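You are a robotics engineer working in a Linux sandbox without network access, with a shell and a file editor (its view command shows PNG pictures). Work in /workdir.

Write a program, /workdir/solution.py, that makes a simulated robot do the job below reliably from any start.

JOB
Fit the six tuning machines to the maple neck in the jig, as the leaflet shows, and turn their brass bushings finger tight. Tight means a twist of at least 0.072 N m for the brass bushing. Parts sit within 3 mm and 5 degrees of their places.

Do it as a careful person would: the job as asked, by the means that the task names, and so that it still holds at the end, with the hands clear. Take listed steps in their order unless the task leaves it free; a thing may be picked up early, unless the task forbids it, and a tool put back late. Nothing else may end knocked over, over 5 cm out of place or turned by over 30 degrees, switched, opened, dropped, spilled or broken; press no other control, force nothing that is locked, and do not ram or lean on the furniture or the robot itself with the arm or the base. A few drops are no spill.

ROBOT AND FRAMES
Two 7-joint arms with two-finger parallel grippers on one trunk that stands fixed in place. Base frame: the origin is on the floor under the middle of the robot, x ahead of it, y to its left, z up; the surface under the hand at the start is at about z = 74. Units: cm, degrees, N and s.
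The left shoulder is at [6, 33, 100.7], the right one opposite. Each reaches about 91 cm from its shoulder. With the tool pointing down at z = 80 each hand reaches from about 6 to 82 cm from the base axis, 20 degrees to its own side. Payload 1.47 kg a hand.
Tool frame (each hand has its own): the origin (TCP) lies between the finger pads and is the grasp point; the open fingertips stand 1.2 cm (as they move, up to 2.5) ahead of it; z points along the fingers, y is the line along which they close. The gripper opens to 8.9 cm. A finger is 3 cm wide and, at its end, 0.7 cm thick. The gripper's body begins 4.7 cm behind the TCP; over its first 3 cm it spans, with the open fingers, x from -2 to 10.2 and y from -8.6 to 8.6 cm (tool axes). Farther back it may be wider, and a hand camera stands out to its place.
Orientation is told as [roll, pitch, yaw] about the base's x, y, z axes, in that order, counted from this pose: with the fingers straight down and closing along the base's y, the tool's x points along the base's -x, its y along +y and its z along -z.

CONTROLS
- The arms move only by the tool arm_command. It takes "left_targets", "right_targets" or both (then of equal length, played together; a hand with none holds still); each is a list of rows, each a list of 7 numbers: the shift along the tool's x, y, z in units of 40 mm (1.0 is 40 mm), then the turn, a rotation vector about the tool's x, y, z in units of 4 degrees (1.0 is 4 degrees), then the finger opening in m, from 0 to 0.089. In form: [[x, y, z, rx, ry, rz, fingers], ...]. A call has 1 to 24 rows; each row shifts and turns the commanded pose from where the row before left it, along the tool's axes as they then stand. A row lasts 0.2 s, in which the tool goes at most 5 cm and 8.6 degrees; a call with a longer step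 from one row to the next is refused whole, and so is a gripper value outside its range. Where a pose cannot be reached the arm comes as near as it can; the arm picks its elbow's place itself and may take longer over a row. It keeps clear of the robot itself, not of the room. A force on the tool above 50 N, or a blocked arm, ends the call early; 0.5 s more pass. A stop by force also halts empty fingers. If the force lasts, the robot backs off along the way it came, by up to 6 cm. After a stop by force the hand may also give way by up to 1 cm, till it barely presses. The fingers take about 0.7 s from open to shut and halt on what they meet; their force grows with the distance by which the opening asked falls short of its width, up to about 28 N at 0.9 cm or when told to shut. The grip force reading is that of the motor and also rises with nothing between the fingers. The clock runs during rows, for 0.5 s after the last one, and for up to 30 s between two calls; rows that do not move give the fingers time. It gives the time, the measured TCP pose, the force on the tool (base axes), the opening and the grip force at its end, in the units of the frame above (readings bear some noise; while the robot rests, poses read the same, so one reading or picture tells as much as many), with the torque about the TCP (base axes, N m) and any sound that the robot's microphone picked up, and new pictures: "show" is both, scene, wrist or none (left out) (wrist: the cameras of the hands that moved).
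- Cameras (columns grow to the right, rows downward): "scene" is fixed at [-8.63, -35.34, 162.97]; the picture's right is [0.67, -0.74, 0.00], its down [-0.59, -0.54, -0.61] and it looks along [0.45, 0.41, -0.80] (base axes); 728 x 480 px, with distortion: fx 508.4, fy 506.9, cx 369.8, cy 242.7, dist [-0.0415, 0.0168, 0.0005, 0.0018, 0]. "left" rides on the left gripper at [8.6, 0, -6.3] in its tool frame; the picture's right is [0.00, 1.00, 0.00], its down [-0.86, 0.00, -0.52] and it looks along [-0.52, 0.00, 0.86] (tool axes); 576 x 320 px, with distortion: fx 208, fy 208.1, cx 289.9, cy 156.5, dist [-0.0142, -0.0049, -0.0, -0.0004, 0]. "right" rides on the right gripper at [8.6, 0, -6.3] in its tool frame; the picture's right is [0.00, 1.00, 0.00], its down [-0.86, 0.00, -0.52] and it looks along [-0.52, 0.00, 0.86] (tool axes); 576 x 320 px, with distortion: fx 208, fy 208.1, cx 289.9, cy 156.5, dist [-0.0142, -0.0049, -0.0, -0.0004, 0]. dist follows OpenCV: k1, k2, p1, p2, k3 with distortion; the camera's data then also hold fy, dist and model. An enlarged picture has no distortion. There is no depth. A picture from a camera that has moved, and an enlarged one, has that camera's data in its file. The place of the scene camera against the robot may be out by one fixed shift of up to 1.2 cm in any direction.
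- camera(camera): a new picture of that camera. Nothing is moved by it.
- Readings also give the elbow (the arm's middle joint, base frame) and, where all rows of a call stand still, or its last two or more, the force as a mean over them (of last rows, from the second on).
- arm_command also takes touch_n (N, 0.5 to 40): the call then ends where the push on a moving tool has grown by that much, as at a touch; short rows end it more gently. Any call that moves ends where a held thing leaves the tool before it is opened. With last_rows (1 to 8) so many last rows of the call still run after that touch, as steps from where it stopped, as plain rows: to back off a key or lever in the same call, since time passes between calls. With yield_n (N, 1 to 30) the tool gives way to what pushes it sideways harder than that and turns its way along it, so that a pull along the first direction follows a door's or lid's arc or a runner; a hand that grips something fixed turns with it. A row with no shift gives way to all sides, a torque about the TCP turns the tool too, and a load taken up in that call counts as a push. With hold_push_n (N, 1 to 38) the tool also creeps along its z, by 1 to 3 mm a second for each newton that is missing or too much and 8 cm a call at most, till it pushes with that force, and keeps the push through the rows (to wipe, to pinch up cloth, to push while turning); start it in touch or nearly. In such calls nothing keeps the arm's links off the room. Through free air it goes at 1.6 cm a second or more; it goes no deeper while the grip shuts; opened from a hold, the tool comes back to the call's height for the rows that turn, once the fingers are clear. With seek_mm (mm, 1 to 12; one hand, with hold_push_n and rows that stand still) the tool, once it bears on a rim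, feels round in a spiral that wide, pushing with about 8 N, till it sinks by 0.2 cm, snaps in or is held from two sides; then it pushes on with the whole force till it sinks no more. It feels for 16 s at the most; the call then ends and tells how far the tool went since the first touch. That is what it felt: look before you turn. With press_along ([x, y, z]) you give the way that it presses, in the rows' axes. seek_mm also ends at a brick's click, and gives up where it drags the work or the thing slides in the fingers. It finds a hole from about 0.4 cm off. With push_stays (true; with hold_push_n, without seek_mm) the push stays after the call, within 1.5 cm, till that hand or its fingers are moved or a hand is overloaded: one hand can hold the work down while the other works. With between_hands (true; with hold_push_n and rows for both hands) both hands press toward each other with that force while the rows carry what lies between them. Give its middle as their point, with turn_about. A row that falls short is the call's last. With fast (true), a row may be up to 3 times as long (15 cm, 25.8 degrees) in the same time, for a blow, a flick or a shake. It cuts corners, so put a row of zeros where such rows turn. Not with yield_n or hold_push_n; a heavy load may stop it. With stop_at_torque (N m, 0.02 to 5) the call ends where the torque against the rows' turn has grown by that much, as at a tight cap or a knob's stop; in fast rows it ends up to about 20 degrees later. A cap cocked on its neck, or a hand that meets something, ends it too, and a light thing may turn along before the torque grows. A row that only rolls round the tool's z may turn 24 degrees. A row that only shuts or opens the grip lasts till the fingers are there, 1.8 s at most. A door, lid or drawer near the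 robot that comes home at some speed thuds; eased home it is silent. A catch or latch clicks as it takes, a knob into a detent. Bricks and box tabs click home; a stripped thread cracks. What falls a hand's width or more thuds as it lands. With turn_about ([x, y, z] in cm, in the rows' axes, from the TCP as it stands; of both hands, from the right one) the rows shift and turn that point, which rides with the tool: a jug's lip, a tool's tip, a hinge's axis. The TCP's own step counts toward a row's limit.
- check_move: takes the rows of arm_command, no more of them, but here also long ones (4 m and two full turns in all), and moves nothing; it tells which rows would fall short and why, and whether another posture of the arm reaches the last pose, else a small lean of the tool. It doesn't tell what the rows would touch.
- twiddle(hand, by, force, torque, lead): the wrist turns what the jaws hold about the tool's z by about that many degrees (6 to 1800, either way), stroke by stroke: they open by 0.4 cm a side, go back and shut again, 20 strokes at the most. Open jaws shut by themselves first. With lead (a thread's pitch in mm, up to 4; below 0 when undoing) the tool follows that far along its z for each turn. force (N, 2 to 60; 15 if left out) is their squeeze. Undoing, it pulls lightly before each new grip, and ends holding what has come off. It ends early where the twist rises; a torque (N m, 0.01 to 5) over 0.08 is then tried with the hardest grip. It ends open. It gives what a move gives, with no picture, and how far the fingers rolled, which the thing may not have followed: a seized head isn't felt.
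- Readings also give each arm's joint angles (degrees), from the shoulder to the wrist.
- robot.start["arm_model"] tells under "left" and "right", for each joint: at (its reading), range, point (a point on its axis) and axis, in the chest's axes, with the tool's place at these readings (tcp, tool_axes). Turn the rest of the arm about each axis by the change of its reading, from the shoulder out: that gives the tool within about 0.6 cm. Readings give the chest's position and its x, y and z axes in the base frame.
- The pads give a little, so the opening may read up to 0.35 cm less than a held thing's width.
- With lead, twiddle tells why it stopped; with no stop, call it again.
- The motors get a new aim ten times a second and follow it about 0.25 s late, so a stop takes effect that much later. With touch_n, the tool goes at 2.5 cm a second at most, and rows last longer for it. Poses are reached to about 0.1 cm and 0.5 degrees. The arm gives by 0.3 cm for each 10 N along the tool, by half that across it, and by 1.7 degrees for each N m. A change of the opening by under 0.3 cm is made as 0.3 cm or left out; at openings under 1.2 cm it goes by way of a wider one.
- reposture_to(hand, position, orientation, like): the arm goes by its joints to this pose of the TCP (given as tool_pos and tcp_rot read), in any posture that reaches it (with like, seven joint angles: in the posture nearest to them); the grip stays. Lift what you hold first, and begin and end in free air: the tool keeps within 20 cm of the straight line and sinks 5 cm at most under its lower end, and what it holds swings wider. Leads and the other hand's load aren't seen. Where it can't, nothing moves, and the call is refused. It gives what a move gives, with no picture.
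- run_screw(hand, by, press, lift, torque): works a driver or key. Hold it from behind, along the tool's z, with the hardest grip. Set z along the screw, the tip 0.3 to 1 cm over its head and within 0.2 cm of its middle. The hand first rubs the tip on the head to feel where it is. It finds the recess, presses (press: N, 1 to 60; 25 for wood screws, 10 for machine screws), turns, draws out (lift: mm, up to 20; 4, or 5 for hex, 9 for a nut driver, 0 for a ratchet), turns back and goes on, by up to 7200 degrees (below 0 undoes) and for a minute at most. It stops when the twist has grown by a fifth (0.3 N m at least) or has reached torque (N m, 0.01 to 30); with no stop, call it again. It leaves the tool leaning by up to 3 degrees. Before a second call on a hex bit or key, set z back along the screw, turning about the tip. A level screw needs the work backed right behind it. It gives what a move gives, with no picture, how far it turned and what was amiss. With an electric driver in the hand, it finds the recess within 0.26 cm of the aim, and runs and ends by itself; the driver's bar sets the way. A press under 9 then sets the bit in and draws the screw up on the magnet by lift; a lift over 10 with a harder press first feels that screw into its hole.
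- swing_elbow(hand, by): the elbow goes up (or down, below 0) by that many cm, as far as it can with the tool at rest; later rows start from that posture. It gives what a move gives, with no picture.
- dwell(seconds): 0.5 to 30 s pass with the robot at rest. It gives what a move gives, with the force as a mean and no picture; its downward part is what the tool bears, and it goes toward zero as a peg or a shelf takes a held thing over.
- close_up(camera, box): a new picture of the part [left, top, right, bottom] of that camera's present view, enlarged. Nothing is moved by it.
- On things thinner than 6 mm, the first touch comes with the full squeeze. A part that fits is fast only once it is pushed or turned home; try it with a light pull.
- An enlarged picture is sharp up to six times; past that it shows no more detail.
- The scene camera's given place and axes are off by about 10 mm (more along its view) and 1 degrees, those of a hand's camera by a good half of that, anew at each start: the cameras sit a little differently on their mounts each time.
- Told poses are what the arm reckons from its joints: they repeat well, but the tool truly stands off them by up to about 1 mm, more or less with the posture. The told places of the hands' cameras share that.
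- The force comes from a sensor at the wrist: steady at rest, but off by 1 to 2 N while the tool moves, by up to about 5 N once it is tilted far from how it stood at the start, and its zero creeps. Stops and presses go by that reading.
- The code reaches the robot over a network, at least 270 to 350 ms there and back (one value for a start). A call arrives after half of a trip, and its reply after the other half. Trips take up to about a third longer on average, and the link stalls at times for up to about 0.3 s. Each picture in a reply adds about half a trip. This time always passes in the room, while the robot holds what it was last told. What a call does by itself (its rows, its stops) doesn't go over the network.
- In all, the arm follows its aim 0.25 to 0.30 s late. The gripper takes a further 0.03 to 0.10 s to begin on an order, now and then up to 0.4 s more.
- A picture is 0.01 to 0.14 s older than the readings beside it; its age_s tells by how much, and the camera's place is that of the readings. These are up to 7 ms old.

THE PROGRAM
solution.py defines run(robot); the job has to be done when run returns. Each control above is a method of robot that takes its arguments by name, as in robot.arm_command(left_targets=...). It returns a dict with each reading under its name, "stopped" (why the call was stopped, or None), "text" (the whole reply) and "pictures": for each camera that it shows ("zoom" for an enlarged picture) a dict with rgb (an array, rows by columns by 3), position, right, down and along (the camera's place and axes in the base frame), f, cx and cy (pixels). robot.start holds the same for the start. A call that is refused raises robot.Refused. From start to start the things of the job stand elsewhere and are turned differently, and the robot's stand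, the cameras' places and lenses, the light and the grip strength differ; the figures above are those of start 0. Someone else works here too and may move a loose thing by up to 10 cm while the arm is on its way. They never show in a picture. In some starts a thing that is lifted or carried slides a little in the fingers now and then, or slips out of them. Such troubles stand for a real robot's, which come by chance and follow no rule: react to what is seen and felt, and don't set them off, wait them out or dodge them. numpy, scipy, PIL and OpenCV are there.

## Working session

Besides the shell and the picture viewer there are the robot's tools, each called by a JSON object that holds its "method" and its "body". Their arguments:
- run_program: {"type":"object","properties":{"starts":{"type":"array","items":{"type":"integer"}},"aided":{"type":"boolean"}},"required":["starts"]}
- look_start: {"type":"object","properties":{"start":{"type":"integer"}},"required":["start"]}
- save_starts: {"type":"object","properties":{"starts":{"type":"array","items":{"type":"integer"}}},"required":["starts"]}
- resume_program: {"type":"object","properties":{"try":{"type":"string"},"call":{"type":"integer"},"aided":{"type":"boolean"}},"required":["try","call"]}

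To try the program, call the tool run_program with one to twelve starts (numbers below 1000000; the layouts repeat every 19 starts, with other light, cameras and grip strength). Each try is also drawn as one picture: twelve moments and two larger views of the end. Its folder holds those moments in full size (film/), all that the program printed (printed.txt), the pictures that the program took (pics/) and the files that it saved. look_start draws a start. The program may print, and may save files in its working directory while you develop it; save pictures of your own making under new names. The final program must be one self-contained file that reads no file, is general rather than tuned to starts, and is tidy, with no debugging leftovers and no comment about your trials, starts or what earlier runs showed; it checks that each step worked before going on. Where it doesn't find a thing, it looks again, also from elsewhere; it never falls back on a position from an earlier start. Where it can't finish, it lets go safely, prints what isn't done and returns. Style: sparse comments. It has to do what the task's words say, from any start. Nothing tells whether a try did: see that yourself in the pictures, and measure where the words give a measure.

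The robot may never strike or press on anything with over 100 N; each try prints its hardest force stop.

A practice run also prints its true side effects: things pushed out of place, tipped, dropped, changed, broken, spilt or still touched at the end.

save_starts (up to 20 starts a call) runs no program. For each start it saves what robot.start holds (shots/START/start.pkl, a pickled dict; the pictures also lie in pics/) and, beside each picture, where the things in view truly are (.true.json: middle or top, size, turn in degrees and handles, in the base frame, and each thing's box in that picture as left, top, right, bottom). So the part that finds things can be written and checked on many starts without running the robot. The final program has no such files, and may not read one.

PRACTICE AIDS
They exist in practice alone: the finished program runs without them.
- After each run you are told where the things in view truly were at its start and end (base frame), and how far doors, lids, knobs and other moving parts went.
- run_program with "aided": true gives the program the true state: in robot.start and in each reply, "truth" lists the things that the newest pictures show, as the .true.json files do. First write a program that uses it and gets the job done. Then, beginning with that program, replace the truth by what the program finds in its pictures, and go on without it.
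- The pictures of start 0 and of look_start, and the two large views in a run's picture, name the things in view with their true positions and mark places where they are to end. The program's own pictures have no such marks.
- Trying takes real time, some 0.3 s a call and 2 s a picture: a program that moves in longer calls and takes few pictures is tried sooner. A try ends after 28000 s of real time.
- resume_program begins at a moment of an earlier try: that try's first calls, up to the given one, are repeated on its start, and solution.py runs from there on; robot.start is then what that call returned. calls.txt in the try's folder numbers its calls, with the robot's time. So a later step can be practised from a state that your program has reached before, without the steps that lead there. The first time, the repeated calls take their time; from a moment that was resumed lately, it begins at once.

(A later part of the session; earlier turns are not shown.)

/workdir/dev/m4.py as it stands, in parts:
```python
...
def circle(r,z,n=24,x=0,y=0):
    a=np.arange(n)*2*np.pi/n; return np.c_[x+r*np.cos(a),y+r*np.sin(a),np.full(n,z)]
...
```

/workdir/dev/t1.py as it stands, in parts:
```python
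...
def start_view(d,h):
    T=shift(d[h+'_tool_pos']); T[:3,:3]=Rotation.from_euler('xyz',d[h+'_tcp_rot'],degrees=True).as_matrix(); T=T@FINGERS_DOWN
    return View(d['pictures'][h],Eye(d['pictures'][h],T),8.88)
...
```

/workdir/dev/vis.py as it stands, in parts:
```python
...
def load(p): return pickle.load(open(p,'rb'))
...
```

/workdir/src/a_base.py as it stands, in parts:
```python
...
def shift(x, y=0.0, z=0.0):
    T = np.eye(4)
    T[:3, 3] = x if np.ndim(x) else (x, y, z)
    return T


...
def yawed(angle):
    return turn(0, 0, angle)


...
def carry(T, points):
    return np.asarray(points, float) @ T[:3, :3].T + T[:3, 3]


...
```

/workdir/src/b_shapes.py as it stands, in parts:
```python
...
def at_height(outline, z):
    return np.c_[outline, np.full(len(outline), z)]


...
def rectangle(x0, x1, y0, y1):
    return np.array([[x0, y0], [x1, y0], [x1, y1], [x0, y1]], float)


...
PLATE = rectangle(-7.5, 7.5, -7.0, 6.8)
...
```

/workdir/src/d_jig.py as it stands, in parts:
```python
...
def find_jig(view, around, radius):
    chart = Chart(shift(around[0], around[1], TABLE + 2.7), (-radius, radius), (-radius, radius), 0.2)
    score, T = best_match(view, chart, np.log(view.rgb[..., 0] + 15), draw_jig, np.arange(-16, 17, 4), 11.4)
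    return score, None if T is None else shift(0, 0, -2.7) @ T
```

```bash
cd /workdir && cat src/a_base.py src/b_shapes.py
```

```text
"""Fit six tuning machines to a guitar neck in its jig and turn their bushings finger tight.

Lengths are in cm and angles in degrees. Poses are 4 x 4 matrices in the base frame.
"""
import itertools

import cv2
import numpy as np
from numpy.linalg import inv, norm
from scipy import ndimage
from scipy.optimize import least_squares
from scipy.spatial.transform import Rotation

TABLE = 74.0
UP = np.array([0.0, 0.0, 1.0])
FINGERS_DOWN = np.diag([-1.0, 1.0, -1.0, 1.0])


class Trouble(Exception):
    """A step did not work out."""


# ---------------------------------------------------------------- poses

def shift(x, y=0.0, z=0.0):
    T = np.eye(4)
    T[:3, 3] = x if np.ndim(x) else (x, y, z)
    return T


def turn(x, y=0.0, z=0.0):
    T = np.eye(4)
    T[:3, :3] = cv2.Rodrigues(np.radians(np.array(x if np.ndim(x) else (x, y, z), float)))[0]
    return T


def yawed(angle):
    return turn(0, 0, angle)


def nudge(six):
    return shift(six[:3]) @ turn(six[3:6])


def carry(T, points):
    return np.asarray(points, float) @ T[:3, :3].T + T[:3, 3]


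def spot(T):
    return T[:3, 3].copy()


def attitude(T):
    return shift(-T[:3, 3]) @ T


def rotvec(T):
    return Rotation.from_matrix(T[:3, :3]).as_rotvec(degrees=True)


def unit(v):
    return v / np.maximum(norm(v, axis=-1, keepdims=True), 1e-9)


def bearing(v):
    return float(np.degrees(np.arctan2(v[1], v[0])))


def heading(angle):
    return np.array([np.cos(np.radians(angle)), np.sin(np.radians(angle)), 0.0])


def wrap(angle, period=360.0):
    return (angle + period / 2) % period - period / 2


def tilt(T):
    return float(np.degrees(np.arccos(np.clip(T[2, 2], -1, 1))))


def swing(a, b):
    """The shortest turn that takes direction a to direction b."""
    axis = np.cross(a, b)
    return turn(unit(axis) * np.degrees(np.arctan2(norm(axis), np.dot(a, b))))


def grid(*axes):
    return np.array(list(itertools.product(*axes)), float)


def tool_pose(point, yaw, pitch=0.0):
    """A positive pitch raises the camera's side of the hand."""
    return shift(point) @ yawed(yaw) @ turn(0, pitch, 0) @ FINGERS_DOWN


# ---------------------------------------------------------------- shapes of the things

def at_height(outline, z):
    return np.c_[outline, np.full(len(outline), z)]


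def ring(radius, z, n=20):
    angles = np.arange(n) * 2 * np.pi / n
    return at_height(radius * np.c_[np.cos(angles), np.sin(angles)], z)


def prism(outline, low, high):
    return np.vstack([at_height(outline[:, :2], low), at_height(outline[:, :2], high)])


def mirrored(half):
    half = np.array(half, float)
    return np.vstack([half, half[::-1] * (-1, 1)])


def rectangle(x0, x1, y0, y1):
    return np.array([[x0, y0], [x1, y0], [x1, y1], [x0, y1]], float)


# Jig: origin on the table under the middle of the pockets, x toward the leaflet, y toward the heel.
FLOOR, PLATE_TOP, BED = 2.4, 2.88, 3.6
PLATE = rectangle(-7.5, 7.5, -7.0, 6.8)
POSTS = [(side * 2.1, y) for side in (1, -1) for y in (3.8, 0.0, -3.8)]
POCKET = np.array([[-1.04, -1.045], [1.44, -1.045], [1.44, -0.848], [2.107, -0.848], [2.107, -1.697],
                   [4.245, -1.697], [4.245, 0.893], [2.107, 0.893], [2.107, 0.044], [1.44, 0.044],
                   [1.44, 1.045], [-1.04, 1.045]])
POCKETS = [POCKET * np.sign(x) + (x, y) for x, y in POSTS]
SEATS = [shift(x, y, FLOOR) @ yawed(-90 * np.sign(x)) for x, y in POSTS]

# Tuning machine: origin under the post, y toward the key.
POST_TOP = 3.8
CASE = mirrored([[0.665, -0.91], [0.9, -0.675], [0.9, 1.055], [0.665, 1.29]])
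KEY_OUTLINE = mirrored([[0.52, 2.29], [1.095, 2.87], [1.02, 3.72], [0.78, 3.97]]) + (0.39, 0)
KEY = np.vstack([prism(KEY_OUTLINE, 0.48, 0.74),
                 prism((KEY_OUTLINE - (0.39, 3.2)) * 0.88 + (0.39, 3.2), 0.33, 0.89)])
CHROME = [prism(CASE * 1.08, 0, 1.2),
          prism(ring(0.3, 0, 10), 1.2, POST_TOP),
          ring(0.22, 0, 8)[:, [0, 2, 1]].repeat(2, 0) + np.tile([[0.39, 1.3, 0.6], [0.39, 2.3, 0.6]], (8, 1))]

# Bushing: origin in the end of the shank, z toward the hexagon, x toward one of its corners.
BUSHING_TOP, FLANGE_TOP = 1.5, 1.0
HEXAGON = ring(0.697, BUSHING_TOP, 6)
BRASS = [prism(ring(0.43, 0), 0, 0.84), prism(ring(0.777, 0, 28), 0.84, FLANGE_TOP),
         prism(HEXAGON, FLANGE_TOP, BUSHING_TOP)]

# Neck: origin under the middle of the holes, y toward the heel.
HEAD_TOP, BOARD_TOP, NECK_END, BALANCE = 1.4, 2.5, 49.8, 23.3
HEAD = mirrored([[1.4, -6.89], [3.6, -5.79], [3.3, 5.79], [2.27, 8.11]])
BOARD = mirrored([[2.15, 8.4], [2.7, NECK_END]])
HOLE = ring(0.537, HEAD_TOP, 10)
```

```bash
cd /workdir && cat src/c_view.py src/d_jig.py dev/t1.py
```

```text
# ---------------------------------------------------------------- pictures

def fingertip(opening):
    """How far the fingertips stand ahead of the TCP."""
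    return float(np.interp(opening, [0, 0.6, 2, 3.5, 5, 7, 8.9], [2.42, 2.46, 2.5, 2.42, 2.25, 1.85, 1.2]))


def finger_boxes(opening):
    """(low corner, high corner) of the parts of both fingers, in the tool frame."""
    half, tip = opening / 2, fingertip(opening)
    one = [((-1.5, half, tip - 6), (1.5, half + 0.7, tip)),
           ((-1.5, half, tip - 6), (1.5, half + 1.45, tip - 2.4)),
           ((-1.9, half + 0.3, tip - 9), (1.9, half + 3.6, tip - 4.6))]
    other = [((a[0], -b[1], a[2]), (b[0], -a[1], b[2])) for a, b in one]
    return np.array(one + other)


def camera_pose(picture):
    u, _, vt = np.linalg.svd(np.stack([picture["right"], picture["down"], picture["along"]], 1))
    T = shift(picture["position"])
    T[:3, :3] = u @ vt
    return T


class View:
    """A picture from a hand camera, with the place it was taken from."""

    def __init__(self, picture, eye, opening):
        self.picture, self.eye, self.opening = picture, eye, opening
        self.rgb = picture["rgb"].astype(np.float32)
        self.told = camera_pose(picture)
        self.tool = self.told @ inv(eye.mount)

    @property
    def camera(self):
        return self.told @ nudge(self.eye.error)

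    def pixels(self, local):
        p = self.picture
        depth = np.maximum(local[..., 2], 0.5)
        x, y = local[..., 0] / depth, local[..., 1] / depth
        if "dist" in p:
            k1, k2, p1, p2, k3 = p["dist"]
            r2 = np.minimum(x * x + y * y, 3.5)
            gain = 1 + r2 * (k1 + r2 * (k2 + r2 * k3))
            x, y = (x * gain + 2 * p1 * x * y + p2 * (r2 + 2 * x * x),
                    y * gain + 2 * p2 * x * y + p1 * (r2 + 2 * y * y))
        return np.stack([p["cx"] + p["f"] * x, p["cy"] + p.get("fy", p["f"]) * y], -1)

    def project(self, points):
        return self.pixels(carry(inv(self.camera), points))

    def scale(self, point):
        """Pixels for each cm at that point."""
        return self.picture["f"] / max(carry(inv(self.camera), point)[2], 1.0)

    def shows(self, points, margin=0.1):
        """Which of the points lie in the picture and not behind a finger."""
        uv = self.project(points)
        rows, columns = self.rgb.shape[:2]
        seen = (uv[..., 0] > 2) & (uv[..., 0] < columns - 3) & (uv[..., 1] > 2) & (uv[..., 1] < rows - 3)
        start = carry(inv(self.tool), spot(self.camera))
        way = carry(inv(self.tool), points) - start + 1e-9
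        for low, high in finger_boxes(self.opening):
            a, b = (low - margin - start) / way, (high + margin - start) / way
            enter, leave = np.minimum(a, b).max(-1), np.maximum(a, b).min(-1)
            seen &= ~((enter < leave) & (enter < 1))
        return seen

    def sample(self, points, image=None):
        uv = self.project(points).astype(np.float32)
        return cv2.remap(self.rgb if image is None else image, uv[..., 0], uv[..., 1], cv2.INTER_LINEAR,
                         borderMode=cv2.BORDER_REPLICATE)


class Eye:
    """A hand camera: its told mount in the tool frame, and how far the true one is from that."""

    def __init__(self, picture, tool):
        self.lens = {key: value for key, value in picture.items() if key != "rgb"}
        self.rows, self.columns = picture["rgb"].shape[:2]
        self.mount = inv(tool) @ camera_pose(picture)
        self.error = np.zeros(6)


class Chart:
    """A grid of cells on the xy plane of a pose; rows run along its x."""

    def __init__(self, T, xs, ys, cell):
        self.T, self.cell, self.corner = T, cell, np.array([xs[0], ys[0]], float)
        x, y = np.meshgrid(np.arange(xs[0], xs[1], cell), np.arange(ys[0], ys[1], cell), indexing="ij")
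        self.local = np.stack([x, y, 0 * x], -1)
        self.points = carry(T, self.local)
        self.shape = x.shape

    def point(self, row, column):
        return carry(self.T, np.r_[self.corner + self.cell * np.array([row, column]), 0])

    def fill(self, outline, value=1.0, image=None):
        image = np.zeros(self.shape, np.float32) if image is None else image
        corners = ((np.asarray(outline)[:, :2] - self.corner) / self.cell)[:, ::-1]
        return cv2.fillPoly(image, [np.round(corners * 16).astype(np.int32)], value, shift=4)


def blur(image, sigma):
    return cv2.GaussianBlur(image, (0, 0), sigma)


def chroma(rgb):
    """log(green / red) and log(green / blue); a colour cast only offsets them."""
    logs = np.log(rgb + 8.0)
    return np.stack([logs[..., 1] - logs[..., 0], logs[..., 1] - logs[..., 2]], -1)


def best_match(view, chart, image, draw, angles, radius):
    """Where a drawn pattern best correlates with a view laid on the chart: (score, pose)."""
    laid = view.sample(chart.points, image)
    seen = view.shows(chart.points, 0.5).astype(np.float32)
    if seen.sum() < 100:
        return 0.0, None
    laid = (laid - laid[seen > 0].mean()) * seen
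    stamp = Chart(np.eye(4), (-radius, radius + 1e-6), (-radius, radius + 1e-6), chart.cell)

    def correlate(a, b):
        return cv2.filter2D(a, -1, b, borderType=cv2.BORDER_CONSTANT)

    best = (0.0, None)
    for angle in angles:
        pattern, area = draw(stamp, yawed(angle))
        pattern = blur(pattern, 1.0) * area
        count = np.maximum(correlate(seen, area), 1)
        s, t = correlate(laid, area), correlate(seen, pattern)
        spread = (np.maximum(correlate(laid ** 2, area) - s * s / count, 0.003 * count)
                  * np.maximum(correlate(seen, pattern ** 2) - t * t / count, 0.003 * count))
        score = (correlate(laid, pattern) - s * t / count) / np.sqrt(spread) * np.sqrt(count / area.sum())
        row, column = np.unravel_index(score.argmax(), score.shape)
        if score[row, column] > best[0]:
            best = (float(score[row, column]), shift(chart.point(row, column)) @ attitude(chart.T) @ yawed(angle))
    return best


# ---------------------------------------------------------------- fitting outlines to edges

ANY_EDGE, LIGHT_INSIDE, DARK_INSIDE, RED_INSIDE, RED_OUTSIDE = range(5)


def marks_on(loop, kind, spacing, inset=0.0):
    """Rows of (point, tangent, inward direction, kind of edge) along a closed loop."""
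    loop = np.asarray(loop, float)
    ahead = np.roll(loop, -1, 0)
    axis = unit(np.cross(loop - loop.mean(0), ahead - loop.mean(0)).sum(0))
    rows, run = [], 0.0
    for a, b in zip(loop, ahead):
        length = norm(b - a) - 2 * inset
        count = int((run + length) / spacing) - int(run / spacing) if length > 0 else 0
        run += max(length, 0)
        along = unit(b - a)
        for k in range(count):
            rows.append(np.r_[a + along * (inset + length * (k + 0.5) / count), along, np.cross(axis, along), kind])
    return np.array(rows).reshape(-1, 10)


def flatten(points, eye):
    """Points as seen from the eye, on a plane square to the line of sight."""
    look = unit(points.mean(0) - eye) if points.ndim > 1 else unit(points - eye)
    local = (points - eye) @ swing(UP, look)[:3, :3]
    return (local[:, :2] / local[:, 2:]).astype(np.float32)


def silhouette(solid, eye):
    return solid[cv2.convexHull(flatten(solid, eye) * 1000, returnPoints=False)[:, 0]]


def covered(points, solid, eye, margin=0.03):
    """Which points appear inside the outline of a convex solid, or within the margin of it."""
    flat = flatten(np.vstack([solid, points]), eye) * norm(solid.mean(0) - eye)
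    hull = cv2.convexHull(flat[:len(solid)])
    return np.array([cv2.pointPolygonTest(hull, (float(u), float(v)), True) > -margin
                     for u, v in flat[len(solid):]], bool)


def find_edges(view, T, marks, reach):
    """For each mark in view: its point, the nearby edge's pixel, the normal there and whether there is one."""
    points = carry(T, marks[:, :3])
    seen = view.shows(points)
    marks, points = marks[seen], points[seen]
    if len(marks) == 0:
        return np.zeros((0, 3)), np.zeros((0, 2)), np.zeros((0, 2)), np.zeros(0, bool)
    uv = view.project(points)
    tangent = unit(view.project(points + 0.01 * marks[:, 3:6] @ T[:3, :3].T) - uv)
    inward = view.project(points + 0.01 * marks[:, 6:9] @ T[:3, :3].T) - uv
    normal = np.c_[-tangent[:, 1], tangent[:, 0]]
    normal *= np.where((normal * inward).sum(1) < 0, -1, 1)[:, None]
    span = max(reach * view.scale(points.mean(0)), 2.0)
    steps = np.arange(-np.ceil(span) - 2, np.ceil(span) + 2.1, 0.5)
    lines = uv[:, None] + normal[:, None] * steps[None, :, None]
    profile = 0
    for side in (-1, 0, 1):
        q = (lines + side * tangent[:, None]).astype(np.float32)
        profile = profile + cv2.remap(view.rgb, q[..., 0], q[..., 1], cv2.INTER_CUBIC,
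                                      borderMode=cv2.BORDER_REPLICATE) / 3
    slope = 2 * ndimage.gaussian_filter1d(profile, 1.6, axis=1, order=1)
    strengths = np.stack([norm(slope, axis=2) / 1.5, slope.mean(2), -slope.mean(2), slope[..., 0], -slope[..., 0]])
    strength = strengths[marks[:, 9].astype(int), np.arange(len(marks))]
    peak = (strength >= np.roll(strength, 1, 1)) & (strength >= np.roll(strength, -1, 1)) & (abs(steps) <= span)
    worth = np.where(peak, np.sqrt(np.maximum(strength, 0)) * np.exp(-0.5 * (steps / span) ** 2), 0)
    at = np.clip(worth.argmax(1), 1, len(steps) - 2)
    before, top, after = (strength[np.arange(len(marks)), at + k] for k in (-1, 0, 1))
    offset = steps[at] + 0.5 * np.clip(0.5 * (before - after) / np.minimum(before - 2 * top + after, -1e-6), -1, 1)
    found = (worth.max(1) > 0) & (top > 1.2 + 0.012 * profile.mean((1, 2)))
    return marks[:, :3], uv + normal * offset[:, None], normal, found


def fit(views, marks_of, T, slack, reaches, about=(0, 0, 0), eye=None):
    """Move a thing's pose until its marks lie on edges in all views: (pose, share of marks that do).

    slack says how far it may shift along and turn about the base axes; with eye, the camera's mount is fitted too.
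    """
    middle = carry(T, about)
    slack = np.r_[slack, [0.6] * 6 if eye else []]
    values = np.r_[np.zeros(6), eye.error if eye else []]

    def moved(x):
        return shift(middle) @ nudge(x) @ shift(-middle) @ T

    def misses(x, found):
        pose = moved(x)
        if eye:
            eye.error = x[6:]
        return np.concatenate([((view.project(carry(pose, points)) - edge) * normal).sum(1)[ok]
                               for view, (points, edge, normal, ok) in zip(views, found)])

    share = 0.0
    for reach in reaches:
        pose = moved(values)
        found = [find_edges(view, pose, marks_of(carry(inv(pose), spot(view.camera))), reach) for view in views]
        scale = np.mean([view.scale(middle) for view in views])
        for _ in range(4):
            miss = misses(values, found)
            if len(miss) < 12:
                return T, 0.0
            weight = 1 / (1 + (miss / max(0.5, reach * scale / 3)) ** 2)
            slopes = np.stack([(misses(values + 1e-3 * step, found) - miss) / 1e-3 for step in np.eye(len(values))], 1)
            weighted = slopes.T * weight / max(1.0, reach * scale / 3) ** 2
            values = values - np.linalg.solve(weighted @ slopes + np.diag(1 / slack ** 2),
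                                              weighted @ miss + values / slack ** 2)
        share = (abs(misses(values, found)) < max(1.0, 0.02 * scale)).sum() / sum(len(f[3]) for f in found)
    return moved(values), float(share)


# ---------------------------------------------------------------- the jig

POCKET_MARKS = np.vstack([marks_on(at_height(p, FLOOR), RED_INSIDE, 0.35, 0.3) for p in POCKETS])
PLATE_MARKS = marks_on(at_height(PLATE, PLATE_TOP), RED_OUTSIDE, 0.4, 0.5)


def jig_marks(eye):
    """A pocket's floor ends at the foot of a wall that faces the camera, else at the top of the wall."""
    marks = POCKET_MARKS.copy()
    facing = (unit(eye - marks[:, :3]) * marks[:, 6:9]).sum(1)
    marks[facing < 0, 2] = PLATE_TOP
    rim = PLATE_MARKS[((eye - PLATE_MARKS[:, :3]) * PLATE_MARKS[:, 6:9]).sum(1) > 0]
    return np.vstack([marks[(facing > 0) | (facing < -0.15)], rim])


def draw_jig(stamp, T):
    def outline(points):
        return carry(T, at_height(points, 0))

    pattern = 1 - stamp.fill(outline(PLATE))
    for pocket in POCKETS:
        stamp.fill(outline(pocket), 1.0, pattern)
    return pattern, stamp.fill(outline(PLATE * 1.12))


def find_jig(view, around, radius):
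    chart = Chart(shift(around[0], around[1], TABLE + 2.7), (-radius, radius), (-radius, radius), 0.2)
    score, T = best_match(view, chart, np.log(view.rgb[..., 0] + 15), draw_jig, np.arange(-16, 17, 4), 11.4)
    return score, None if T is None else shift(0, 0, -2.7) @ T


from sol import *
import pickle, json, time
def start_view(d,h):
    T=shift(d[h+'_tool_pos']); T[:3,:3]=Rotation.from_euler('xyz',d[h+'_tcp_rot'],degrees=True).as_matrix(); T=T@FINGERS_DOWN
    return View(d['pictures'][h],Eye(d['pictures'][h],T),8.88)
if __name__=='__main__':
  for s in list(range(38)):
    d=pickle.load(open(f'/workdir/shots/{s}/start.pkl','rb')); out=[]; t=time.time()
    lf=[x for c in ('scene','left','right') for x in json.load(open(f'/workdir/shots/{s}/pics/000_{c}.true.json'))['things'] if x['name']=='leaflet']
    for h in ('left','right'):
        v=start_view(d,h); sc,T=find_jig(v,(52,0),36)
        T2,sh=fit([v],jig_marks,T,[1,1,1,1,1,3],[0.5,0.3,0.2])
        out.append('%.2f %s %.1f sh %.2f'%(sc,spot(T2).round(1),bearing(T2[:3,0]),sh))
    print(s,' | '.join(out),'leaf',(np.array(lf[0]['centre'])-spot(T2)).round(0)[:2] if lf else '',lf[0]['yaw'] if lf else '','%.1fs'%(time.time()-t))
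```

```bash
cd /workdir && cat dev/lib.py dev/vis.py dev/mont.py && cat dev/e3.py dev/e6.py dev/e7.py dev/e8.py
```

```text
import numpy as np, cv2, json, pickle
from scipy.spatial.transform import Rotation as Rot
from PIL import Image

R0 = np.diag([-1.0, 1.0, -1.0])

def rot_of(rpy):
    return Rot.from_euler("xyz", rpy, degrees=True).as_matrix() @ R0

def rpy_of(R):
    return Rot.from_matrix(R @ R0).as_euler("xyz", degrees=True)

class Bot:
    def __init__(self, robot):
        self.r = robot
        self.last = robot.start
        self.grip = {h: min(0.089, robot.start[h + "_grip_width"] / 100) for h in ("left", "right")}
    def pose(self, h):
        return np.array(self.last[h + "_tool_pos"], float), rot_of(self.last[h + "_tcp_rot"])
    def rows(self, h, p, R, step=4.0, turn=7.5, grip=None):
        p0, Ra = self.pose(h)
        if grip is not None: self.grip[h] = grip
        rv = Rot.from_matrix(Ra.T @ R).as_rotvec(degrees=True)
        n = max(1, int(np.ceil(max(np.linalg.norm(p - p0) / step, np.linalg.norm(rv) / turn))))
        out = []
        Rc = Ra
        for i in range(n):
            d = Rc.T @ ((p - p0) / n)
            out.append(list(map(float, d / 4)) + list(map(float, rv / n / 4)) + [self.grip[h]])
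            Rc = Rc @ Rot.from_rotvec(rv / n, degrees=True).as_matrix()
        return out
    def move(self, h, p, R=None, step=4.0, turn=7.5, grip=None, **kw):
        p = np.array(p, float)
        if R is None: R = self.pose(h)[1]
        rows = self.rows(h, p, R, step, turn, grip)
        for i in range(0, len(rows), 24):
            self.last = self.r.arm_command(**{h + "_targets": rows[i:i + 24]}, **kw)
            if self.last["stopped"]: break
        return self.last
    def say(self, h, tag=""):
        l = self.last
        print(tag, h, "t", l["clock"], "pos", l[h + "_tool_pos"], "rot", l[h + "_tcp_rot"], "F", l[h + "_ft_force"], "T", l[h+"_wrist_torque"], "w", l[h + "_grip_width"], "gf", l[h + "_finger_force"], "stop", l["stopped"])

def save(name, pic):
    Image.fromarray(pic["rgb"]).save(name + ".png")
    pickle.dump(pic, open(name + ".pkl", "wb"))

def project(pic, P):
    d = np.asarray(P, float) - pic["position"]
    x = d @ pic["right"] / (d @ pic["along"]); y = d @ pic["down"] / (d @ pic["along"])
    return np.array([pic["cx"] + pic["f"] * x, pic["cy"] + pic.get("fy", pic["f"]) * y])

CAM = np.array([8.6, 0, -6.3]); ALONG = np.array([-0.5188, 0, 0.8549])
def yawR(y): return rot_of([0, 0, y])
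def rz(a): return Rot.from_euler("z", a, degrees=True).as_matrix()
class Bot2(Bot):
    def __init__(self, robot):
        super().__init__(robot); self.yaw = {h: robot.start[h + "_tcp_rot"][2] for h in ("left", "right")}
        if self.yaw["right"] > 60: self.yaw["right"] -= 360
        if self.yaw["left"] < -60: self.yaw["left"] += 360
    def go(self, h, p, yaw, **kw):
        p0 = self.pose(h)[0]; y0 = self.yaw[h]; n = int(abs(yaw - y0) // 150) + 1
        for i in range(1, n + 1):
            self.move(h, p0 + (np.array(p) - p0) * i / n, yawR(y0 + (yaw - y0) * i / n), **kw)
        self.yaw[h] = yaw
    def fingers(self, h, w):
        self.grip[h] = w; self.last = self.r.arm_command(**{h + "_targets": [[0] * 6 + [w]]})
    def shot(self, h, name, P=None, z=None):
        if P is None:
            r = self.r.camera(camera=h); pic = r["pictures"][h]
        else:
            if h == "scene": fake = self.r.start["pictures"]["scene"] if "scene" in self.r.start["pictures"] else self.r.camera(camera="scene")["pictures"]["scene"]; W, H = 728, 480
            else:
                p, R = self.pose(h); W, H = 576, 320
                fake = dict(position=p + R @ CAM, right=R[:, 1], down=R @ np.array([-0.8549, 0, -0.5188]), along=R @ ALONG, f=208, cx=289.9, cy=156.5)
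            u, v = project(fake, P)
            w, hh = W / 2 / z, H / 2 / z
            u = np.clip(u, w, W - w); v = np.clip(v, hh, H - hh)
            r = self.r.close_up(camera=h, box=[int(u - w), int(v - hh), int(u + w), int(v + hh)]); pic = r["pictures"]["zoom"]
        pic = dict(pic)
        if h != "scene": pic["tool"] = self.pose(h)
        save(name, pic); return pic
def sink(b, h, G, zs, yaw, **kw):
    for z in zs:
        b.go(h, np.array([G[0], G[1], z]), yaw, **kw); b.say(h, "sink %.2f %.2f %.2f" % (G[0], G[1], z))
        if b.last["stopped"]: break
import numpy as np, cv2, pickle
from scipy.spatial.transform import Rotation as Rot
from scipy.optimize import least_squares
from scipy import ndimage as ndi
def load(p): return pickle.load(open(p,'rb'))
def campose(pic, m=np.zeros(6)):
    A=np.stack([pic['right'],pic['down'],pic['along']],1)
    u,_,vt=np.linalg.svd(A); A=u@vt
    return pic['position']+A@m[:3], A@Rot.from_rotvec(m[3:6],degrees=True).as_matrix()
def proj(pic,P,m=np.zeros(6)):
    c,A=campose(pic,m); d=(np.asarray(P,float)-c)@A
    x=d[...,0]/d[...,2]; y=d[...,1]/d[...,2]
    if 'dist' in pic:
        k1,k2,p1,p2,k3=pic['dist']; r2=x*x+y*y; s=1+k1*r2+k2*r2*r2+k3*r2**3
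        x,y=x*s+2*p1*x*y+p2*(r2+2*x*x), y*s+p1*(r2+2*y*y)+2*p2*x*y
    fs=1+(m[6] if len(m)>6 else 0)
    return np.stack([pic['cx']+fs*pic['f']*x,pic['cy']+fs*pic.get('fy',pic['f'])*y],-1)
def ray(pic,uv,m=np.zeros(6)):
    c,A=campose(pic,m); uv=np.asarray(uv,float); fs=1+(m[6] if len(m)>6 else 0)
    d=np.stack([(uv[...,0]-pic['cx'])/pic['f']/fs,(uv[...,1]-pic['cy'])/pic.get('fy',pic['f'])/fs,np.ones(uv.shape[:-1])],-1)@A.T
    return c,d
def onplane(pic,uv,z,m=np.zeros(6)):
    c,d=ray(pic,uv,m); return c+d*((z-c[2])/d[...,2])[...,None]
def rectify(pic,o,ex,ey,w,h,res,m=np.zeros(6)):
    u=(np.arange(int(w/res))+0.5)*res-w/2; v=h/2-(np.arange(int(h/res))+0.5)*res
    P=np.asarray(o,float)+u[None,:,None]*np.asarray(ex,float)+v[:,None,None]*np.asarray(ey,float)
    q=proj(pic,P,m).astype(np.float32)
    return cv2.remap(pic['rgb'],q[...,0],q[...,1],cv2.INTER_CUBIC)
def grid(im,w,h,res,step=0.5):
    im=im.copy(); ov=im.copy()
    for k in range(-100,100):
        x=int(round((k*step+w/2)/res-0.5)); y=int(round((h/2-k*step)/res-0.5))
        col=(0,255,0) if k==0 else ((0,255,255) if k%2==0 else (0,120,255))
        cv2.line(ov,(x,0),(x,im.shape[0]),col,1); cv2.line(ov,(0,y),(im.shape[1],y),col,1)
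    return cv2.addWeighted(im,0.65,ov,0.35,0)
def wr(p,im): cv2.imwrite(p,im[...,::-1])
import sys
from PIL import Image, ImageDraw
def mont(out, files, cols=2, rot=0, scale=1.0, label=True):
    ims=[Image.open(f).convert("RGB").rotate(rot) for f in files]
    ims=[i.resize((int(i.width*scale),int(i.height*scale)),Image.LANCZOS) for i in ims]
    w=max(i.width for i in ims); h=max(i.height for i in ims)
    rows=(len(ims)+cols-1)//cols
    M=Image.new("RGB",(w*cols,h*rows))
    for k,i in enumerate(ims):
        if label: ImageDraw.Draw(i).text((3,3),files[k].split("/")[-1],fill=(255,255,0))
        M.paste(i,((k%cols)*w,(k//cols)*h))
    M.save(out)
if __name__=="__main__":
    out=sys.argv[1]; cols=int(sys.argv[2]); rot=int(sys.argv[3]); scale=float(sys.argv[4])
    mont(out, sys.argv[5:], cols, rot, scale)
CAM = np.array([8.6, 0, -6.3]); ALONG = np.array([-0.5188, 0, 0.8549])
def run(robot):
    b = Bot(robot)
    def shot(h, name, P=None, z=None):
        if P is None:
            r = robot.camera(camera=h); pic = r["pictures"][h]
        else:
            p, R = b.pose(h)
            fake = dict(position=p + R @ CAM, right=R[:, 1], down=R @ np.array([-0.8549, 0, -0.5188]), along=R @ ALONG, f=208, cx=289.9, cy=156.5)
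            u, v = project(fake, P)
            w, hh = 288 / z, 160 / z
            u = np.clip(u, w, 576 - w); v = np.clip(v, hh, 320 - hh)
            r = robot.close_up(camera=h, box=[int(u - w), int(v - hh), int(u + w), int(v + hh)]); pic = r["pictures"]["zoom"]
        pic = dict(pic); pic["tool"] = b.pose(h); pic["joints"] = b.last[h + "_joint angles"]
        save(name, pic)
        return r
    def view(h, P, dist, yaw, pitch, off=(0, 0, 0)):
        R = rot_of([0, pitch, yaw])
        b.move(h, np.array(P) - R @ (CAM + ALONG * dist) + off, R); b.last = robot.dwell(seconds=0.5); b.say(h)
    b.move("left", [35, 45, 110], rot_of([0, 0, 0]))
    h = "right"
    b.move(h, [40, -10, 95], rot_of([0, 0, 0])); b.say(h, "A")
    for k in range(2): b.last = robot.dwell(seconds=0.5); b.say(h, "dw")
    for k in range(2): b.last = robot.arm_command(right_targets=[[0] * 6 + [0.089]]); b.say(h, "zero")
    for k in range(4): b.last = robot.arm_command(right_targets=[[0, 0.005, 0, 0, 0, 0, 0.089]]); b.say(h, "y+0.02")
    for k in range(3): b.last = robot.arm_command(right_targets=[[0, 1, 0, 0, 0, 0, 0.089]]); b.say(h, "y+4")
    for k in range(3): b.last = robot.arm_command(right_targets=[[0, -1, 0, 0, 0, 0, 0.089]]); b.say(h, "y-4")
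    b.last = robot.dwell(seconds=1); b.say(h, "dw")
    print(b.last["text"]); print(list(b.last.keys()))
    print(robot.check_move(right_targets=[[0, 0, 0, 0, 0, -30, 0.089]]))
    J = [43.5, 3.1, 76.7]
    for i, (yaw, pitch, d, off) in enumerate([(0, 15, 22, (0, 0, 0)), (0, 15, 22, (0, -9, 0)), (0, 15, 22, (0, 9, 0)), (0, 15, 22, (6, 0, 0)), (0, 15, 30, (0, 0, 0)), (0, -15, 22, (0, 0, 0)), (-45, 10, 22, (0, 0, 0)), (-90, 20, 22, (0, 0, 0)), (-90, -10, 22, (0, 0, 0)), (-180, 20, 24, (0, 0, 0)), (-270, 10, 22, (0, 0, 0))]):
        if yaw < -100: b.move(h, [40, -2, 94], rot_of([0, 0, yaw + 45]))
        view(h, J, d, yaw, pitch, off); r = shot(h, "j%d" % i, J, 1.8 if d < 25 else 2.5)
    print(list(r.keys()), r["text"])
    view(h, J, 17, -270, -10); shot(h, "pk0", [45.8, -0.7, 76.7], 6); shot(h, "pk1", [41.2, -0.7, 76.7], 6)
    T = [54.3, -31.7, 75.5]
    b.move(h, [45, -25, 92], rot_of([0, 0, -270]))
    for i, (yaw, pitch) in enumerate([(-304, 0), (-214, 0), (-124, 0), (-124, 30), (-124, -25), (-34, 30), (-34, 0), (-34, -35)]):
        view(h, T, 17, yaw, pitch); shot(h, "t%d" % i, T, 4.5)
    B = [42.7, -33.1, 74.7]
    for i, (yaw, pitch) in enumerate([(-30, -40), (-30, -10), (-30, 20), (-90, 10), (-120, -30)]):
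        view(h, B, 17, yaw, pitch); shot(h, "b%d" % i, B, 6)
    N = [29.5, 1.5, 75.5]
    b.move(h, [35, -15, 92], rot_of([0, 0, -120]))
    for i, (yaw, pitch) in enumerate([(-180, 10), (-90, 10), (0, 20), (0, -30)]):
        view(h, N, 20, yaw, pitch); shot(h, "n%d" % i, N, 2.2)
    b.move(h, [30, -25, 95], rot_of([0, 0, 0]))
    b.move(h, [32, -27, 78], rot_of([0, 0, 0]), grip=0.0); b.say(h)
    b.move(h, [32, -27, 75], step=0.2, touch_n=3); b.say(h, "touch closed"); b.last = robot.dwell(seconds=1); b.say(h)
    shot(h, "f0", [32, -27, 74.5], 4)
    for w in (0.0055, 0.012, 0.02, 0.05):
        b.move(h, [32, -27, 77.5], grip=w); b.move(h, [32, -27, 77.5]); b.move(h, [32, -27, 75], step=0.1, touch_n=3); b.say(h, "touch %g" % w); b.last = robot.dwell(seconds=1); b.say(h)
        shot(h, "f%d" % (w * 1000), [32, -27, 74.5], 4 if w < 0.03 else 2)
    b.move(h, [35, -30, 100])
    h = "left"
    b.move(h, [35, 20, 100], rot_of([0, 0, 0]))
    for i, (yaw, pitch, d, off) in enumerate([(0, 15, 22, (0, 0, 0)), (0, 15, 22, (0, 9, 0)), (0, -15, 22, (0, 0, 0)), (90, 15, 22, (0, 0, 0)), (180, 20, 24, (0, 0, 0))]):
        if yaw > 100: b.move(h, [40, 5, 94], rot_of([0, 0, yaw - 45]))
        view(h, J, d, yaw, pitch, off); shot(h, "lj%d" % i, J, 1.8)
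    b.move(h, [35, 25, 97], rot_of([0, 0, 90]))
    H = [43.2, 49, 78]
    for i, (yaw, pitch) in enumerate([(90, 25), (90, -20), (0, 20), (0, -20)]):
        view(h, H, 22, yaw, pitch); shot(h, "h%d" % i, H, 2.5)
    H = [32, 49, 76]
    for i, (yaw, pitch) in enumerate([(0, -30), (0, 25), (90, 25)]):
        view(h, H, 20, yaw, pitch); shot(h, "e%d" % i, H, 2.5)
    b.move(h, [35, 25, 110], rot_of([0, 0, 0])); shot(h, "all")
def run(robot):
    b = Bot2(robot)
    b.last = robot.dwell(seconds=0.5); b.yaw["right"] = -270; b.grip["left"] = 0
    J = np.array([43.513, 3.127, 0])
    b.go("right", [43.5, -5, 92], -270, grip=0.089); b.shot("right", "n0", J + [0, 0, 81], 2.2)
    h = "left"
    G = J + [-0.02, 0.09, 0] + rz(-0.15) @ [0, 22.5, 0]
    sink(b, h, G, [83.6], 89.85); b.shot("right", "n1", J + [0, 0, 81], 2.2)
    sink(b, h, G, [82.6, 81.6, 80.3], 89.85, step=0.3, touch_n=8); b.shot("right", "n2", J + [0, 0, 81], 2.2)
    b.last = robot.dwell(seconds=0.5); b.say(h)
    b.fingers(h, 0.07); b.say(h)
    b.go(h, G + [0, 0, 90], 90); b.shot("right", "n3", J + [0, 0, 79], 2.2); b.shot("scene", "n4", [43, 25, 80], 2)
    b.go(h, [35, 40, 100], 90)
    h = "right"
    B = np.array([42.654, -33.187, 0]); y = 201 + 30 - 300
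    b.go(h, B + [0, 0, 86], y, grip=0.022); sink(b, h, B, [80, 78.3], y); b.shot(h, "b0", B + [0, 0, 75], 4)
    sink(b, h, B, [77.55], y); b.fingers(h, 0); b.say(h, "shut"); b.shot(h, "b1", B + [0, 0, 75], 4)
    b.go(h, B + [0, 0, 86], y); b.shot(h, "b2", B + [0, 0, 83], 4)
    G = J + [-2.1, -3.8, 0]
    b.go(h, G + [0, 0, 86], -60); sink(b, h, G, [84.6, 84.1], -60); b.shot(h, "b3", G + [0, 0, 80.3], 4)
def run(robot):
    b = Bot2(robot)
    b.last = robot.dwell(seconds=0.5); b.grip["right"] = 0; h = "right"
    J = np.array([43.513, 3.127, 0])
    G = J + [-2.1, -3.8, 0]
    sink(b, h, G, [83.2, 82.2, 81.5], -60, step=0.2, touch_n=4); b.shot(h, "b0", G + [0, 0, 80], 5)
    b.last = robot.dwell(seconds=0.5); b.say(h)
    for k in range(5):
        b.last = robot.twiddle(hand=h, by=360, force=15, torque=0.08, lead=1.0); b.say(h, "tw")
        print([l for l in b.last["text"].split("\n") if not l.startswith(("left", "right_", "chest", "clock"))], [k for k in b.last if not k.startswith(("left_", "right_"))])
        print([(t["centre"], t["yaw"]) for t in robot.camera(camera=h).get("truth", []) if t["name"] == "brass bushing" and t["centre"][2] > 76])
        b.shot(h, "t%d" % k, G + [0, 0, 79.5], 5)
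def run(robot):
    b = Bot2(robot)
    b.last = robot.dwell(seconds=0.5); b.grip["right"] = 0.0216; h = "right"
    J = np.array([43.513, 3.127, 0])
    G = J + [-2.1, -3.8, 0]
    for k, tq in enumerate([0.08, 0.08, 0.1, 0.15]):
        b.last = robot.twiddle(hand=h, by=720, force=15, torque=tq, lead=1.0); b.say(h, "tw %g" % tq)
        print([l for l in b.last["text"].split("\n") if not l.startswith(("left", "right_", "chest", "clock"))])
        print([(t["centre"], t["yaw"]) for t in robot.camera(camera=h).get("truth", []) if t["name"] != "leaflet" and t["centre"][2] > 76 and t["centre"][0] < 44 and t["centre"][1] < 1])
        b.shot(h, "t%d" % k, G + [0, 0, 79.5], 5)
```

```bash
cd /workdir && python3 - <<'E'
import json,pickle
d=pickle.load(open('shots/3/start.pkl','rb'))
print({k:(v if k not in('pictures','arm_model') else '...') for k,v in d.items()})
print(d['arm_model'])
t=json.load(open('shots/3/pics/000_scene.true.json'))
print(json.dumps(t)[:3000])
E
cat runs/010_start0/printed.txt | head -60
```

```text
{'stopped': None, 'text': 'clock: 0.0\nleft_tool_pos: [43.9, 14.66, 102.99]\nleft_tcp_rot: [0.0, 0.0, 0.1]\nleft_ft_force: [0.0, 0.0, 0.0]\nleft_wrist_torque: [0.0, 0.0, 0.0]\nleft_grip_width: 8.87\nleft_finger_force: 0.1\nleft_joint angles: [40.1, -11.5, -13.1, 118.4, -2.7, 72.8, -151.8]\nleft_elbow: [6.19, 34.4, 130.41]\nright_tool_pos: [36.87, -13.21, 108.52]\nright_tcp_rot: [0.0, -0.1, 0.1]\nright_ft_force: [0.0, 0.0, 0.0]\nright_wrist_torque: [0.0, 0.0, 0.0]\nright_grip_width: 8.87\nright_finger_force: 0.0\nright_joint angles: [60.1, -23.6, -21.7, 118.8, -8.6, 83.4, -139.0]\nright_elbow: [3.99, -40.3, 129.5]\nchest position: [0.01, 0.01, 100.67]\nchest axes: [[1.0, -0.0004, 0.0], [0.0004, 1.0, 0.0], [0.0, 0.0, 1.0]]', 'clock': 0.0, 'left_tool_pos':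 [43.9, 14.66, 102.99], 'left_tcp_rot': [0.0, 0.0, 0.1], 'left_ft_force': [0.0, 0.0, 0.0], 'left_wrist_torque': [0.0, 0.0, 0.0], 'left_grip_width': 8.87, 'left_finger_force': 0.1, 'left_joint angles': [40.1, -11.5, -13.1, 118.4, -2.7, 72.8, -151.8], 'left_elbow': [6.19, 34.4, 130.41], 'right_tool_pos': [36.87, -13.21, 108.52], 'right_tcp_rot': [0.0, -0.1, 0.1], 'right_ft_force': [0.0, 0.0, 0.0], 'right_wrist_torque': [0.0, 0.0, 0.0], 'right_grip_width': 8.87, 'right_finger_force': 0.0, 'right_joint angles': [60.1, -23.6, -21.7, 118.8, -8.6, 83.4, -139.0], 'right_elbow': [3.99, -40.3, 129.5], 'chest position': [0.01, 0.01, 100.67], 'chest axes': [[1.0, -0.0004, 0.0], [0.0004, 1.0, 0.0], [0.0, 0.0, 1.0]], 'pictures': '...', 'arm_model': '...'}
{'left': {'at': [40.11, -11.46, -13.08, 118.42, -2.66, 72.78, -151.83], 'range': [[-175.0, 175.0], [-116.0, 118.0], [-175.0, 175.0], [-3.0, 181.0], [-175.0, 175.0], [-95.0, 178.0], [-175.0, 175.0]], 'point': [[6.0, 33.0, 0.0], [6.0, 33.0, 0.0], [1.55, 36.75, 28.72], [6.14, 34.43, 29.73], [37.2, 18.28, 26.98], [37.2, 18.28, 26.98], [43.91, 14.7, 17.28]], 'axis': [[0.0, 0.0, -1.0], [0.6442, 0.7649, 0.0], [0.152, -0.128, -0.98], [0.4578, 0.8879, -0.045], [-0.8428, 0.4495, 0.2961], [0.4704, 0.8824, -0.0007], [0.0004, 0.0006, 1.0]], 'slides': [False, False, False, False, False, False, False], 'tcp': [43.9, 14.69, 2.3], 'tool_axes': [[-1.0, -0.0019, 0.0005], [-0.0019, 1.0, -0.0006], [-0.0004, -0.0006, -1.0]]}, 'right': {'at': [60.08, -23.62, -21.65, 118.76, -8.62, 83.37, -138.98], 'range': [[-175.0, 175.0], [-116.0, 118.0], [-175.0, 175.0], [-3.0, 181.0], [-175.0, 175.0], [-95.0, 178.0], [-175.0, 175.0]], 'point': [[6.0, -33.0, 0.0], [6.0, -33.0, 0.0], [0.15, -43.17, 26.85], [4.05, -40.27, 28.8], [31.12, -18.2, 32.5], [31.12, -18.2, 32.5],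 [36.86, -13.21, 22.8]], 'axis': [[0.0, 0.0, 1.0], [-0.8667, 0.4988, 0.0], [-0.1998, -0.3472, 0.9162], [-0.637, 0.7566, 0.1478], [0.7488, 0.6528, -0.1144], [-0.6572, 0.7537, -0.0012], [0.0015, -0.0002, -1.0]], 'slides': [False, False, False, False, False, False, False], 'tcp': [36.89, -13.21, 7.82], 'tool_axes': [[-1.0, -0.0013, -0.0015], [-0.0013, 1.0, -0.0002], [0.0015, -0.0002, -1.0]]}}
{"time_s": 0.0, "things": [{"name": "maple neck", "centre": [52.6, 40.3, 75.4], "size": [56.7, 7.2, 2.8], "yaw": 85.0, "tilt": 0, "foot_top_z": [74.0, 76.7], "box": [212, 149, 329, 269]}, {"name": "tuning machine", "centre": [66.5, -23.1, 75.9], "size": [2.5, 5.0, 3.8], "yaw": -107.0, "tilt": 0, "foot_top_z": [74.0, 77.8], "box": [510, 325, 548, 351]}, {"name": "tuning machine", "centre": [49.4, -32.0, 75.9], "size": [2.5, 5.0, 3.8], "yaw": -119.0, "tilt": 0, "foot_top_z": [74.0, 77.8], "box": [456, 414, 501, 444]}, {"name": "tuning machine", "centre": [76.4, -14.6, 75.9], "size": [2.5, 5.0, 3.8], "yaw": 57.0, "tilt": 0, "foot_top_z": [74.0, 77.8], "box": [519, 275, 554, 299]}, {"name": "tuning machine", "centre": [77.4, -31.1, 75.9], "size": [2.5, 5.0, 3.8], "yaw": -115.0, "tilt": 0, "foot_top_z": [74.0, 77.8], "box": [607, 327, 647, 354]}, {"name": "tuning machine", "centre": [63.4, -8.6, 75.9], "size": [2.5, 5.0, 3.8], "yaw": 125.0, "tilt": 0, "foot_top_z": [74.0, 77.8], "box": [437, 276, 460, 309]}, {"name": "tuning machine", "centre": [85.5, -11.0, 75.9], "size": [2.5, 5.0, 3.8], "yaw": 93.0, "tilt": 0, "foot_top_z": [74.0, 77.8], "box": [545, 245, 574, 272]}, {"name": "brass bushing", "centre": [50.8, 1.6, 74.7], "size": [1.6, 1.6, 1.5], "yaw": 15.0, "tilt": 0, "foot_top_z": [74.0, 75.5], "box": [342, 285, 352, 297]}, {"name": "brass bushing", "centre": [55.5, -23.0, 74.6], "size":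 [1.6, 1.6, 1.5], "yaw": -14.0, "tilt": 71, "foot_top_z": [73.4, 75.9], "box": [464, 364, 475, 378]}, {"name": "brass bushing", "centre": [42.9, -24.7, 74.7], "size": [1.6, 1.6, 1.5], "yaw": 61.0, "tilt": 0, "foot_top_z": [74.0, 75.5], "box": [392, 410, 405, 425]}, {"name": "brass bushing", "centre": [44.8, -5.9, 74.7], "size": [1.6, 1.6, 1.5], "yaw": -124.0, "tilt": 0, "foot_top_z": [74.0, 75.5], "box": [331, 323, 342, 335]}, {"name": "brass bushing", "centre": [57.8, -14.2, 74.7], "size": [1.6, 1.6, 1.5], "yaw": 95.0, "tilt": 0, "foot_top_z": [74.0, 75.5], "box": [437, 322, 448, 335]}, {"name": "brass bushing", "centre": [57.7, -18.3, 74.7], "size": [1.6, 1.6, 1.5], "yaw": -127.0, "tilt": 0, "foot_top_z": [74.0, 75.5], "box": [454, 338, 465, 351]}, {"name": "small peg board", "centre": [49.4, -16.5, 74.9], "size": [13.0, 8.0, 1.8], "yaw": -86.0, "tilt": 0, "foot_top_z": [74.0, 75.8], "box": [353, 324, 457, 404]}, {"name": "leaflet", "centre": [83.6, 16.1, 87.3], "size": [42.0, 19.3, 26.5], "yaw": -87.0, "tilt": 0, "foot_top_z": [74.0, 100.5], "box": [355, 53, 574, 269]}]}
sink 41.41 -0.67 83.20 right t 230.9 pos [41.41, -0.63, 83.08] rot [-0.1, -0.1, -60.2] F [-0.3, -0.8, 0.2] T [0.09, -0.06, 0.01] w 1.4 gf 28.0 stop None
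sink 41.41 -0.67 82.20 right t 233.1 pos [41.41, -0.69, 82.31] rot [0.0, -0.1, -59.7] F [-0.3, -0.4, 0.2] T [0.12, -0.11, 0.01] w 1.4 gf 27.6 stop stopped in row 5 (right hand): the force on the tool changed by as much as was asked; the commanded pose now lies on the row's line, as far along as the tool got
 right t 234.9 pos [41.41, -0.69, 82.31] rot [0.0, -0.1, -59.7] F [-0.2, -0.8, 0.1] T [0.12, -0.1, 0.01] w 1.4 gf 28.1 stop None
tw right t 254.1 pos [41.38, -0.67, 82.21] rot [-0.3, -0.1, 120.3] F [-0.7, -0.8, 0.4] T [0.11, -0.1, 0.01] w 2.16 gf 0.0 stop None
['fingers rolled: 360.0', 'strokes: 3'] ['stopped', 'text', 'clock', 'chest position', 'chest axes', 'fingers rolled', 'strokes', 'truth', 'pictures']
[([41.4, -0.6, 79.4], -180.0)]
tw right t 282.5 pos [41.37, -0.64, 82.14] rot [0.1, -0.1, 120.4] F [-0.1, -1.0, 0.4] T [0.16, -0.03, 0.0] w 2.16 gf 0.0 stop None
['fingers rolled: 360.0', 'strokes: 4'] ['stopped', 'text', 'clock', 'chest position', 'chest axes', 'fingers rolled', 'strokes', 'truth', 'pictures']
[([41.4, -0.6, 79.3], -179.0)]
tw right t 311.3 pos [41.35, -0.7, 82.06] rot [0.3, -0.2, 120.5] F [-0.5, -0.6, -0.2] T [0.09, -0.07, 0.02] w 2.16 gf 0.1 stop None
['fingers rolled: 360.0', 'strokes: 4'] ['stopped', 'text', 'clock', 'chest position', 'chest axes', 'fingers rolled', 'strokes', 'truth', 'pictures']
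[([41.4, -0.6, 79.2], -179.0)]
tw right t 339.5 pos [41.42, -0.65, 81.98] rot [0.5, -0.2, 120.3] F [-0.3, -0.3, 0.7] T [0.05, -0.05, 0.01] w 2.16 gf 0.0 stop None
['fingers rolled: 360.0', 'strokes: 4'] ['stopped', 'text', 'clock', 'chest position', 'chest axes', 'fingers rolled', 'strokes', 'truth', 'pictures']
[([41.4, -0.6, 79.1], -178.0)]
tw right t 367.8 pos [41.43, -0.64, 81.89] rot [0.6, -0.2, 120.1] F [-0.4, -0.6, 0.3] T [0.09, -0.07, 0.01] w 2.16 gf 0.1 stop None
['fingers rolled: 360.0', 'strokes: 4'] ['stopped', 'text', 'clock', 'chest position', 'chest axes', 'fingers rolled', 'strokes', 'truth', 'pictures']
[([41.4, -0.6, 79.0], -178.0)]
```

View /workdir/start0/pics/000_scene.png

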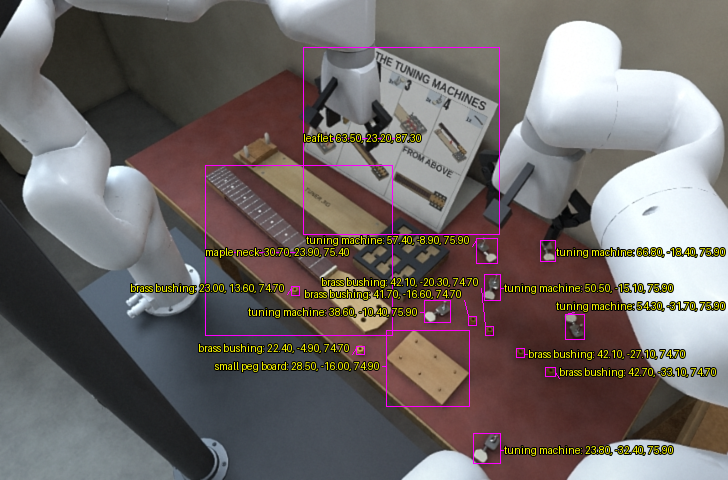

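```bash
cd /workdir && cat > dev/layouts.py <<'E'
import json,pickle,numpy as np,cv2
from t1 import *
def things(s):
    out=[]
    for c in ('scene','left','right'):
        for x in json.load(open(f'/workdir/shots/{s}/pics/000_{c}.true.json'))['things']:
            if not any(y['name']==x['name'] and norm(np.array(y['centre'])-x['centre'])<0.5 for y in out): out.append(x)
    return out
if __name__=='__main__':
  tiles=[]
  for s in range(19):
    th=things(s)+[x for x in things(s+19) if not any(y['name']==x['name'] and norm(np.array(y['centre'])-x['centre'])<3 for y in things(s))]
    d=pickle.load(open(f'/workdir/shots/{s}/start.pkl','rb'))
    sc,T=max((find_jig(start_view(d,h),(52,0),36) for h in('left','right')),key=lambda a:a[0])
    im=np.full((330,480,3),255,np.uint8); k=3.4
    def px(p): return (int((85-p[1])*k),int((100-p[0])*k))
    def poly(P,c): cv2.polylines(im,[np.array([px(p) for p in P])],True,c,1)
    poly(carry(T,at_height(PLATE,0)),(0,0,0)); poly(carry(T,at_height(rectangle(-4.3,4.3,7,51),0)),(0,0,0))
    for sy in(33,-33): cv2.circle(im,px((6,sy)),int(72*k),(200,200,200),1)
    for x in th:
        A=shift(x['centre'])@yawed(x['yaw']); a,b=np.array(x['size'][:2])/2
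        if x['name']=='brass bushing': cv2.circle(im,px(x['centre']),3,(0,140,255) if x['tilt']<10 else (0,0,255),-1)
        else: poly(carry(A,at_height(rectangle(-a,a,-b,b),0)),{'t':(255,0,0),'m':(0,150,0),'l':(150,0,150),'s':(0,100,150)}[x['name'][0]])
        if x['name'][0]=='m': cv2.circle(im,px(carry(A,[a-6,0,0])),4,(0,150,0),-1)
    cv2.putText(im,'%d  n=%d'%(s,len(th)),(5,20),0,0.6,(0,0,0),2); cv2.rectangle(im,(0,0),(479,329),(0,0,0),1); tiles.append(im)
  tiles.append(tiles[0]*0)
  cv2.imwrite('/tmp/lay.png',np.vstack([np.hstack(tiles[i:i+4]) for i in range(0,20,4)]))
E
cd dev && python3 layouts.py
```

```text
(no output)
```

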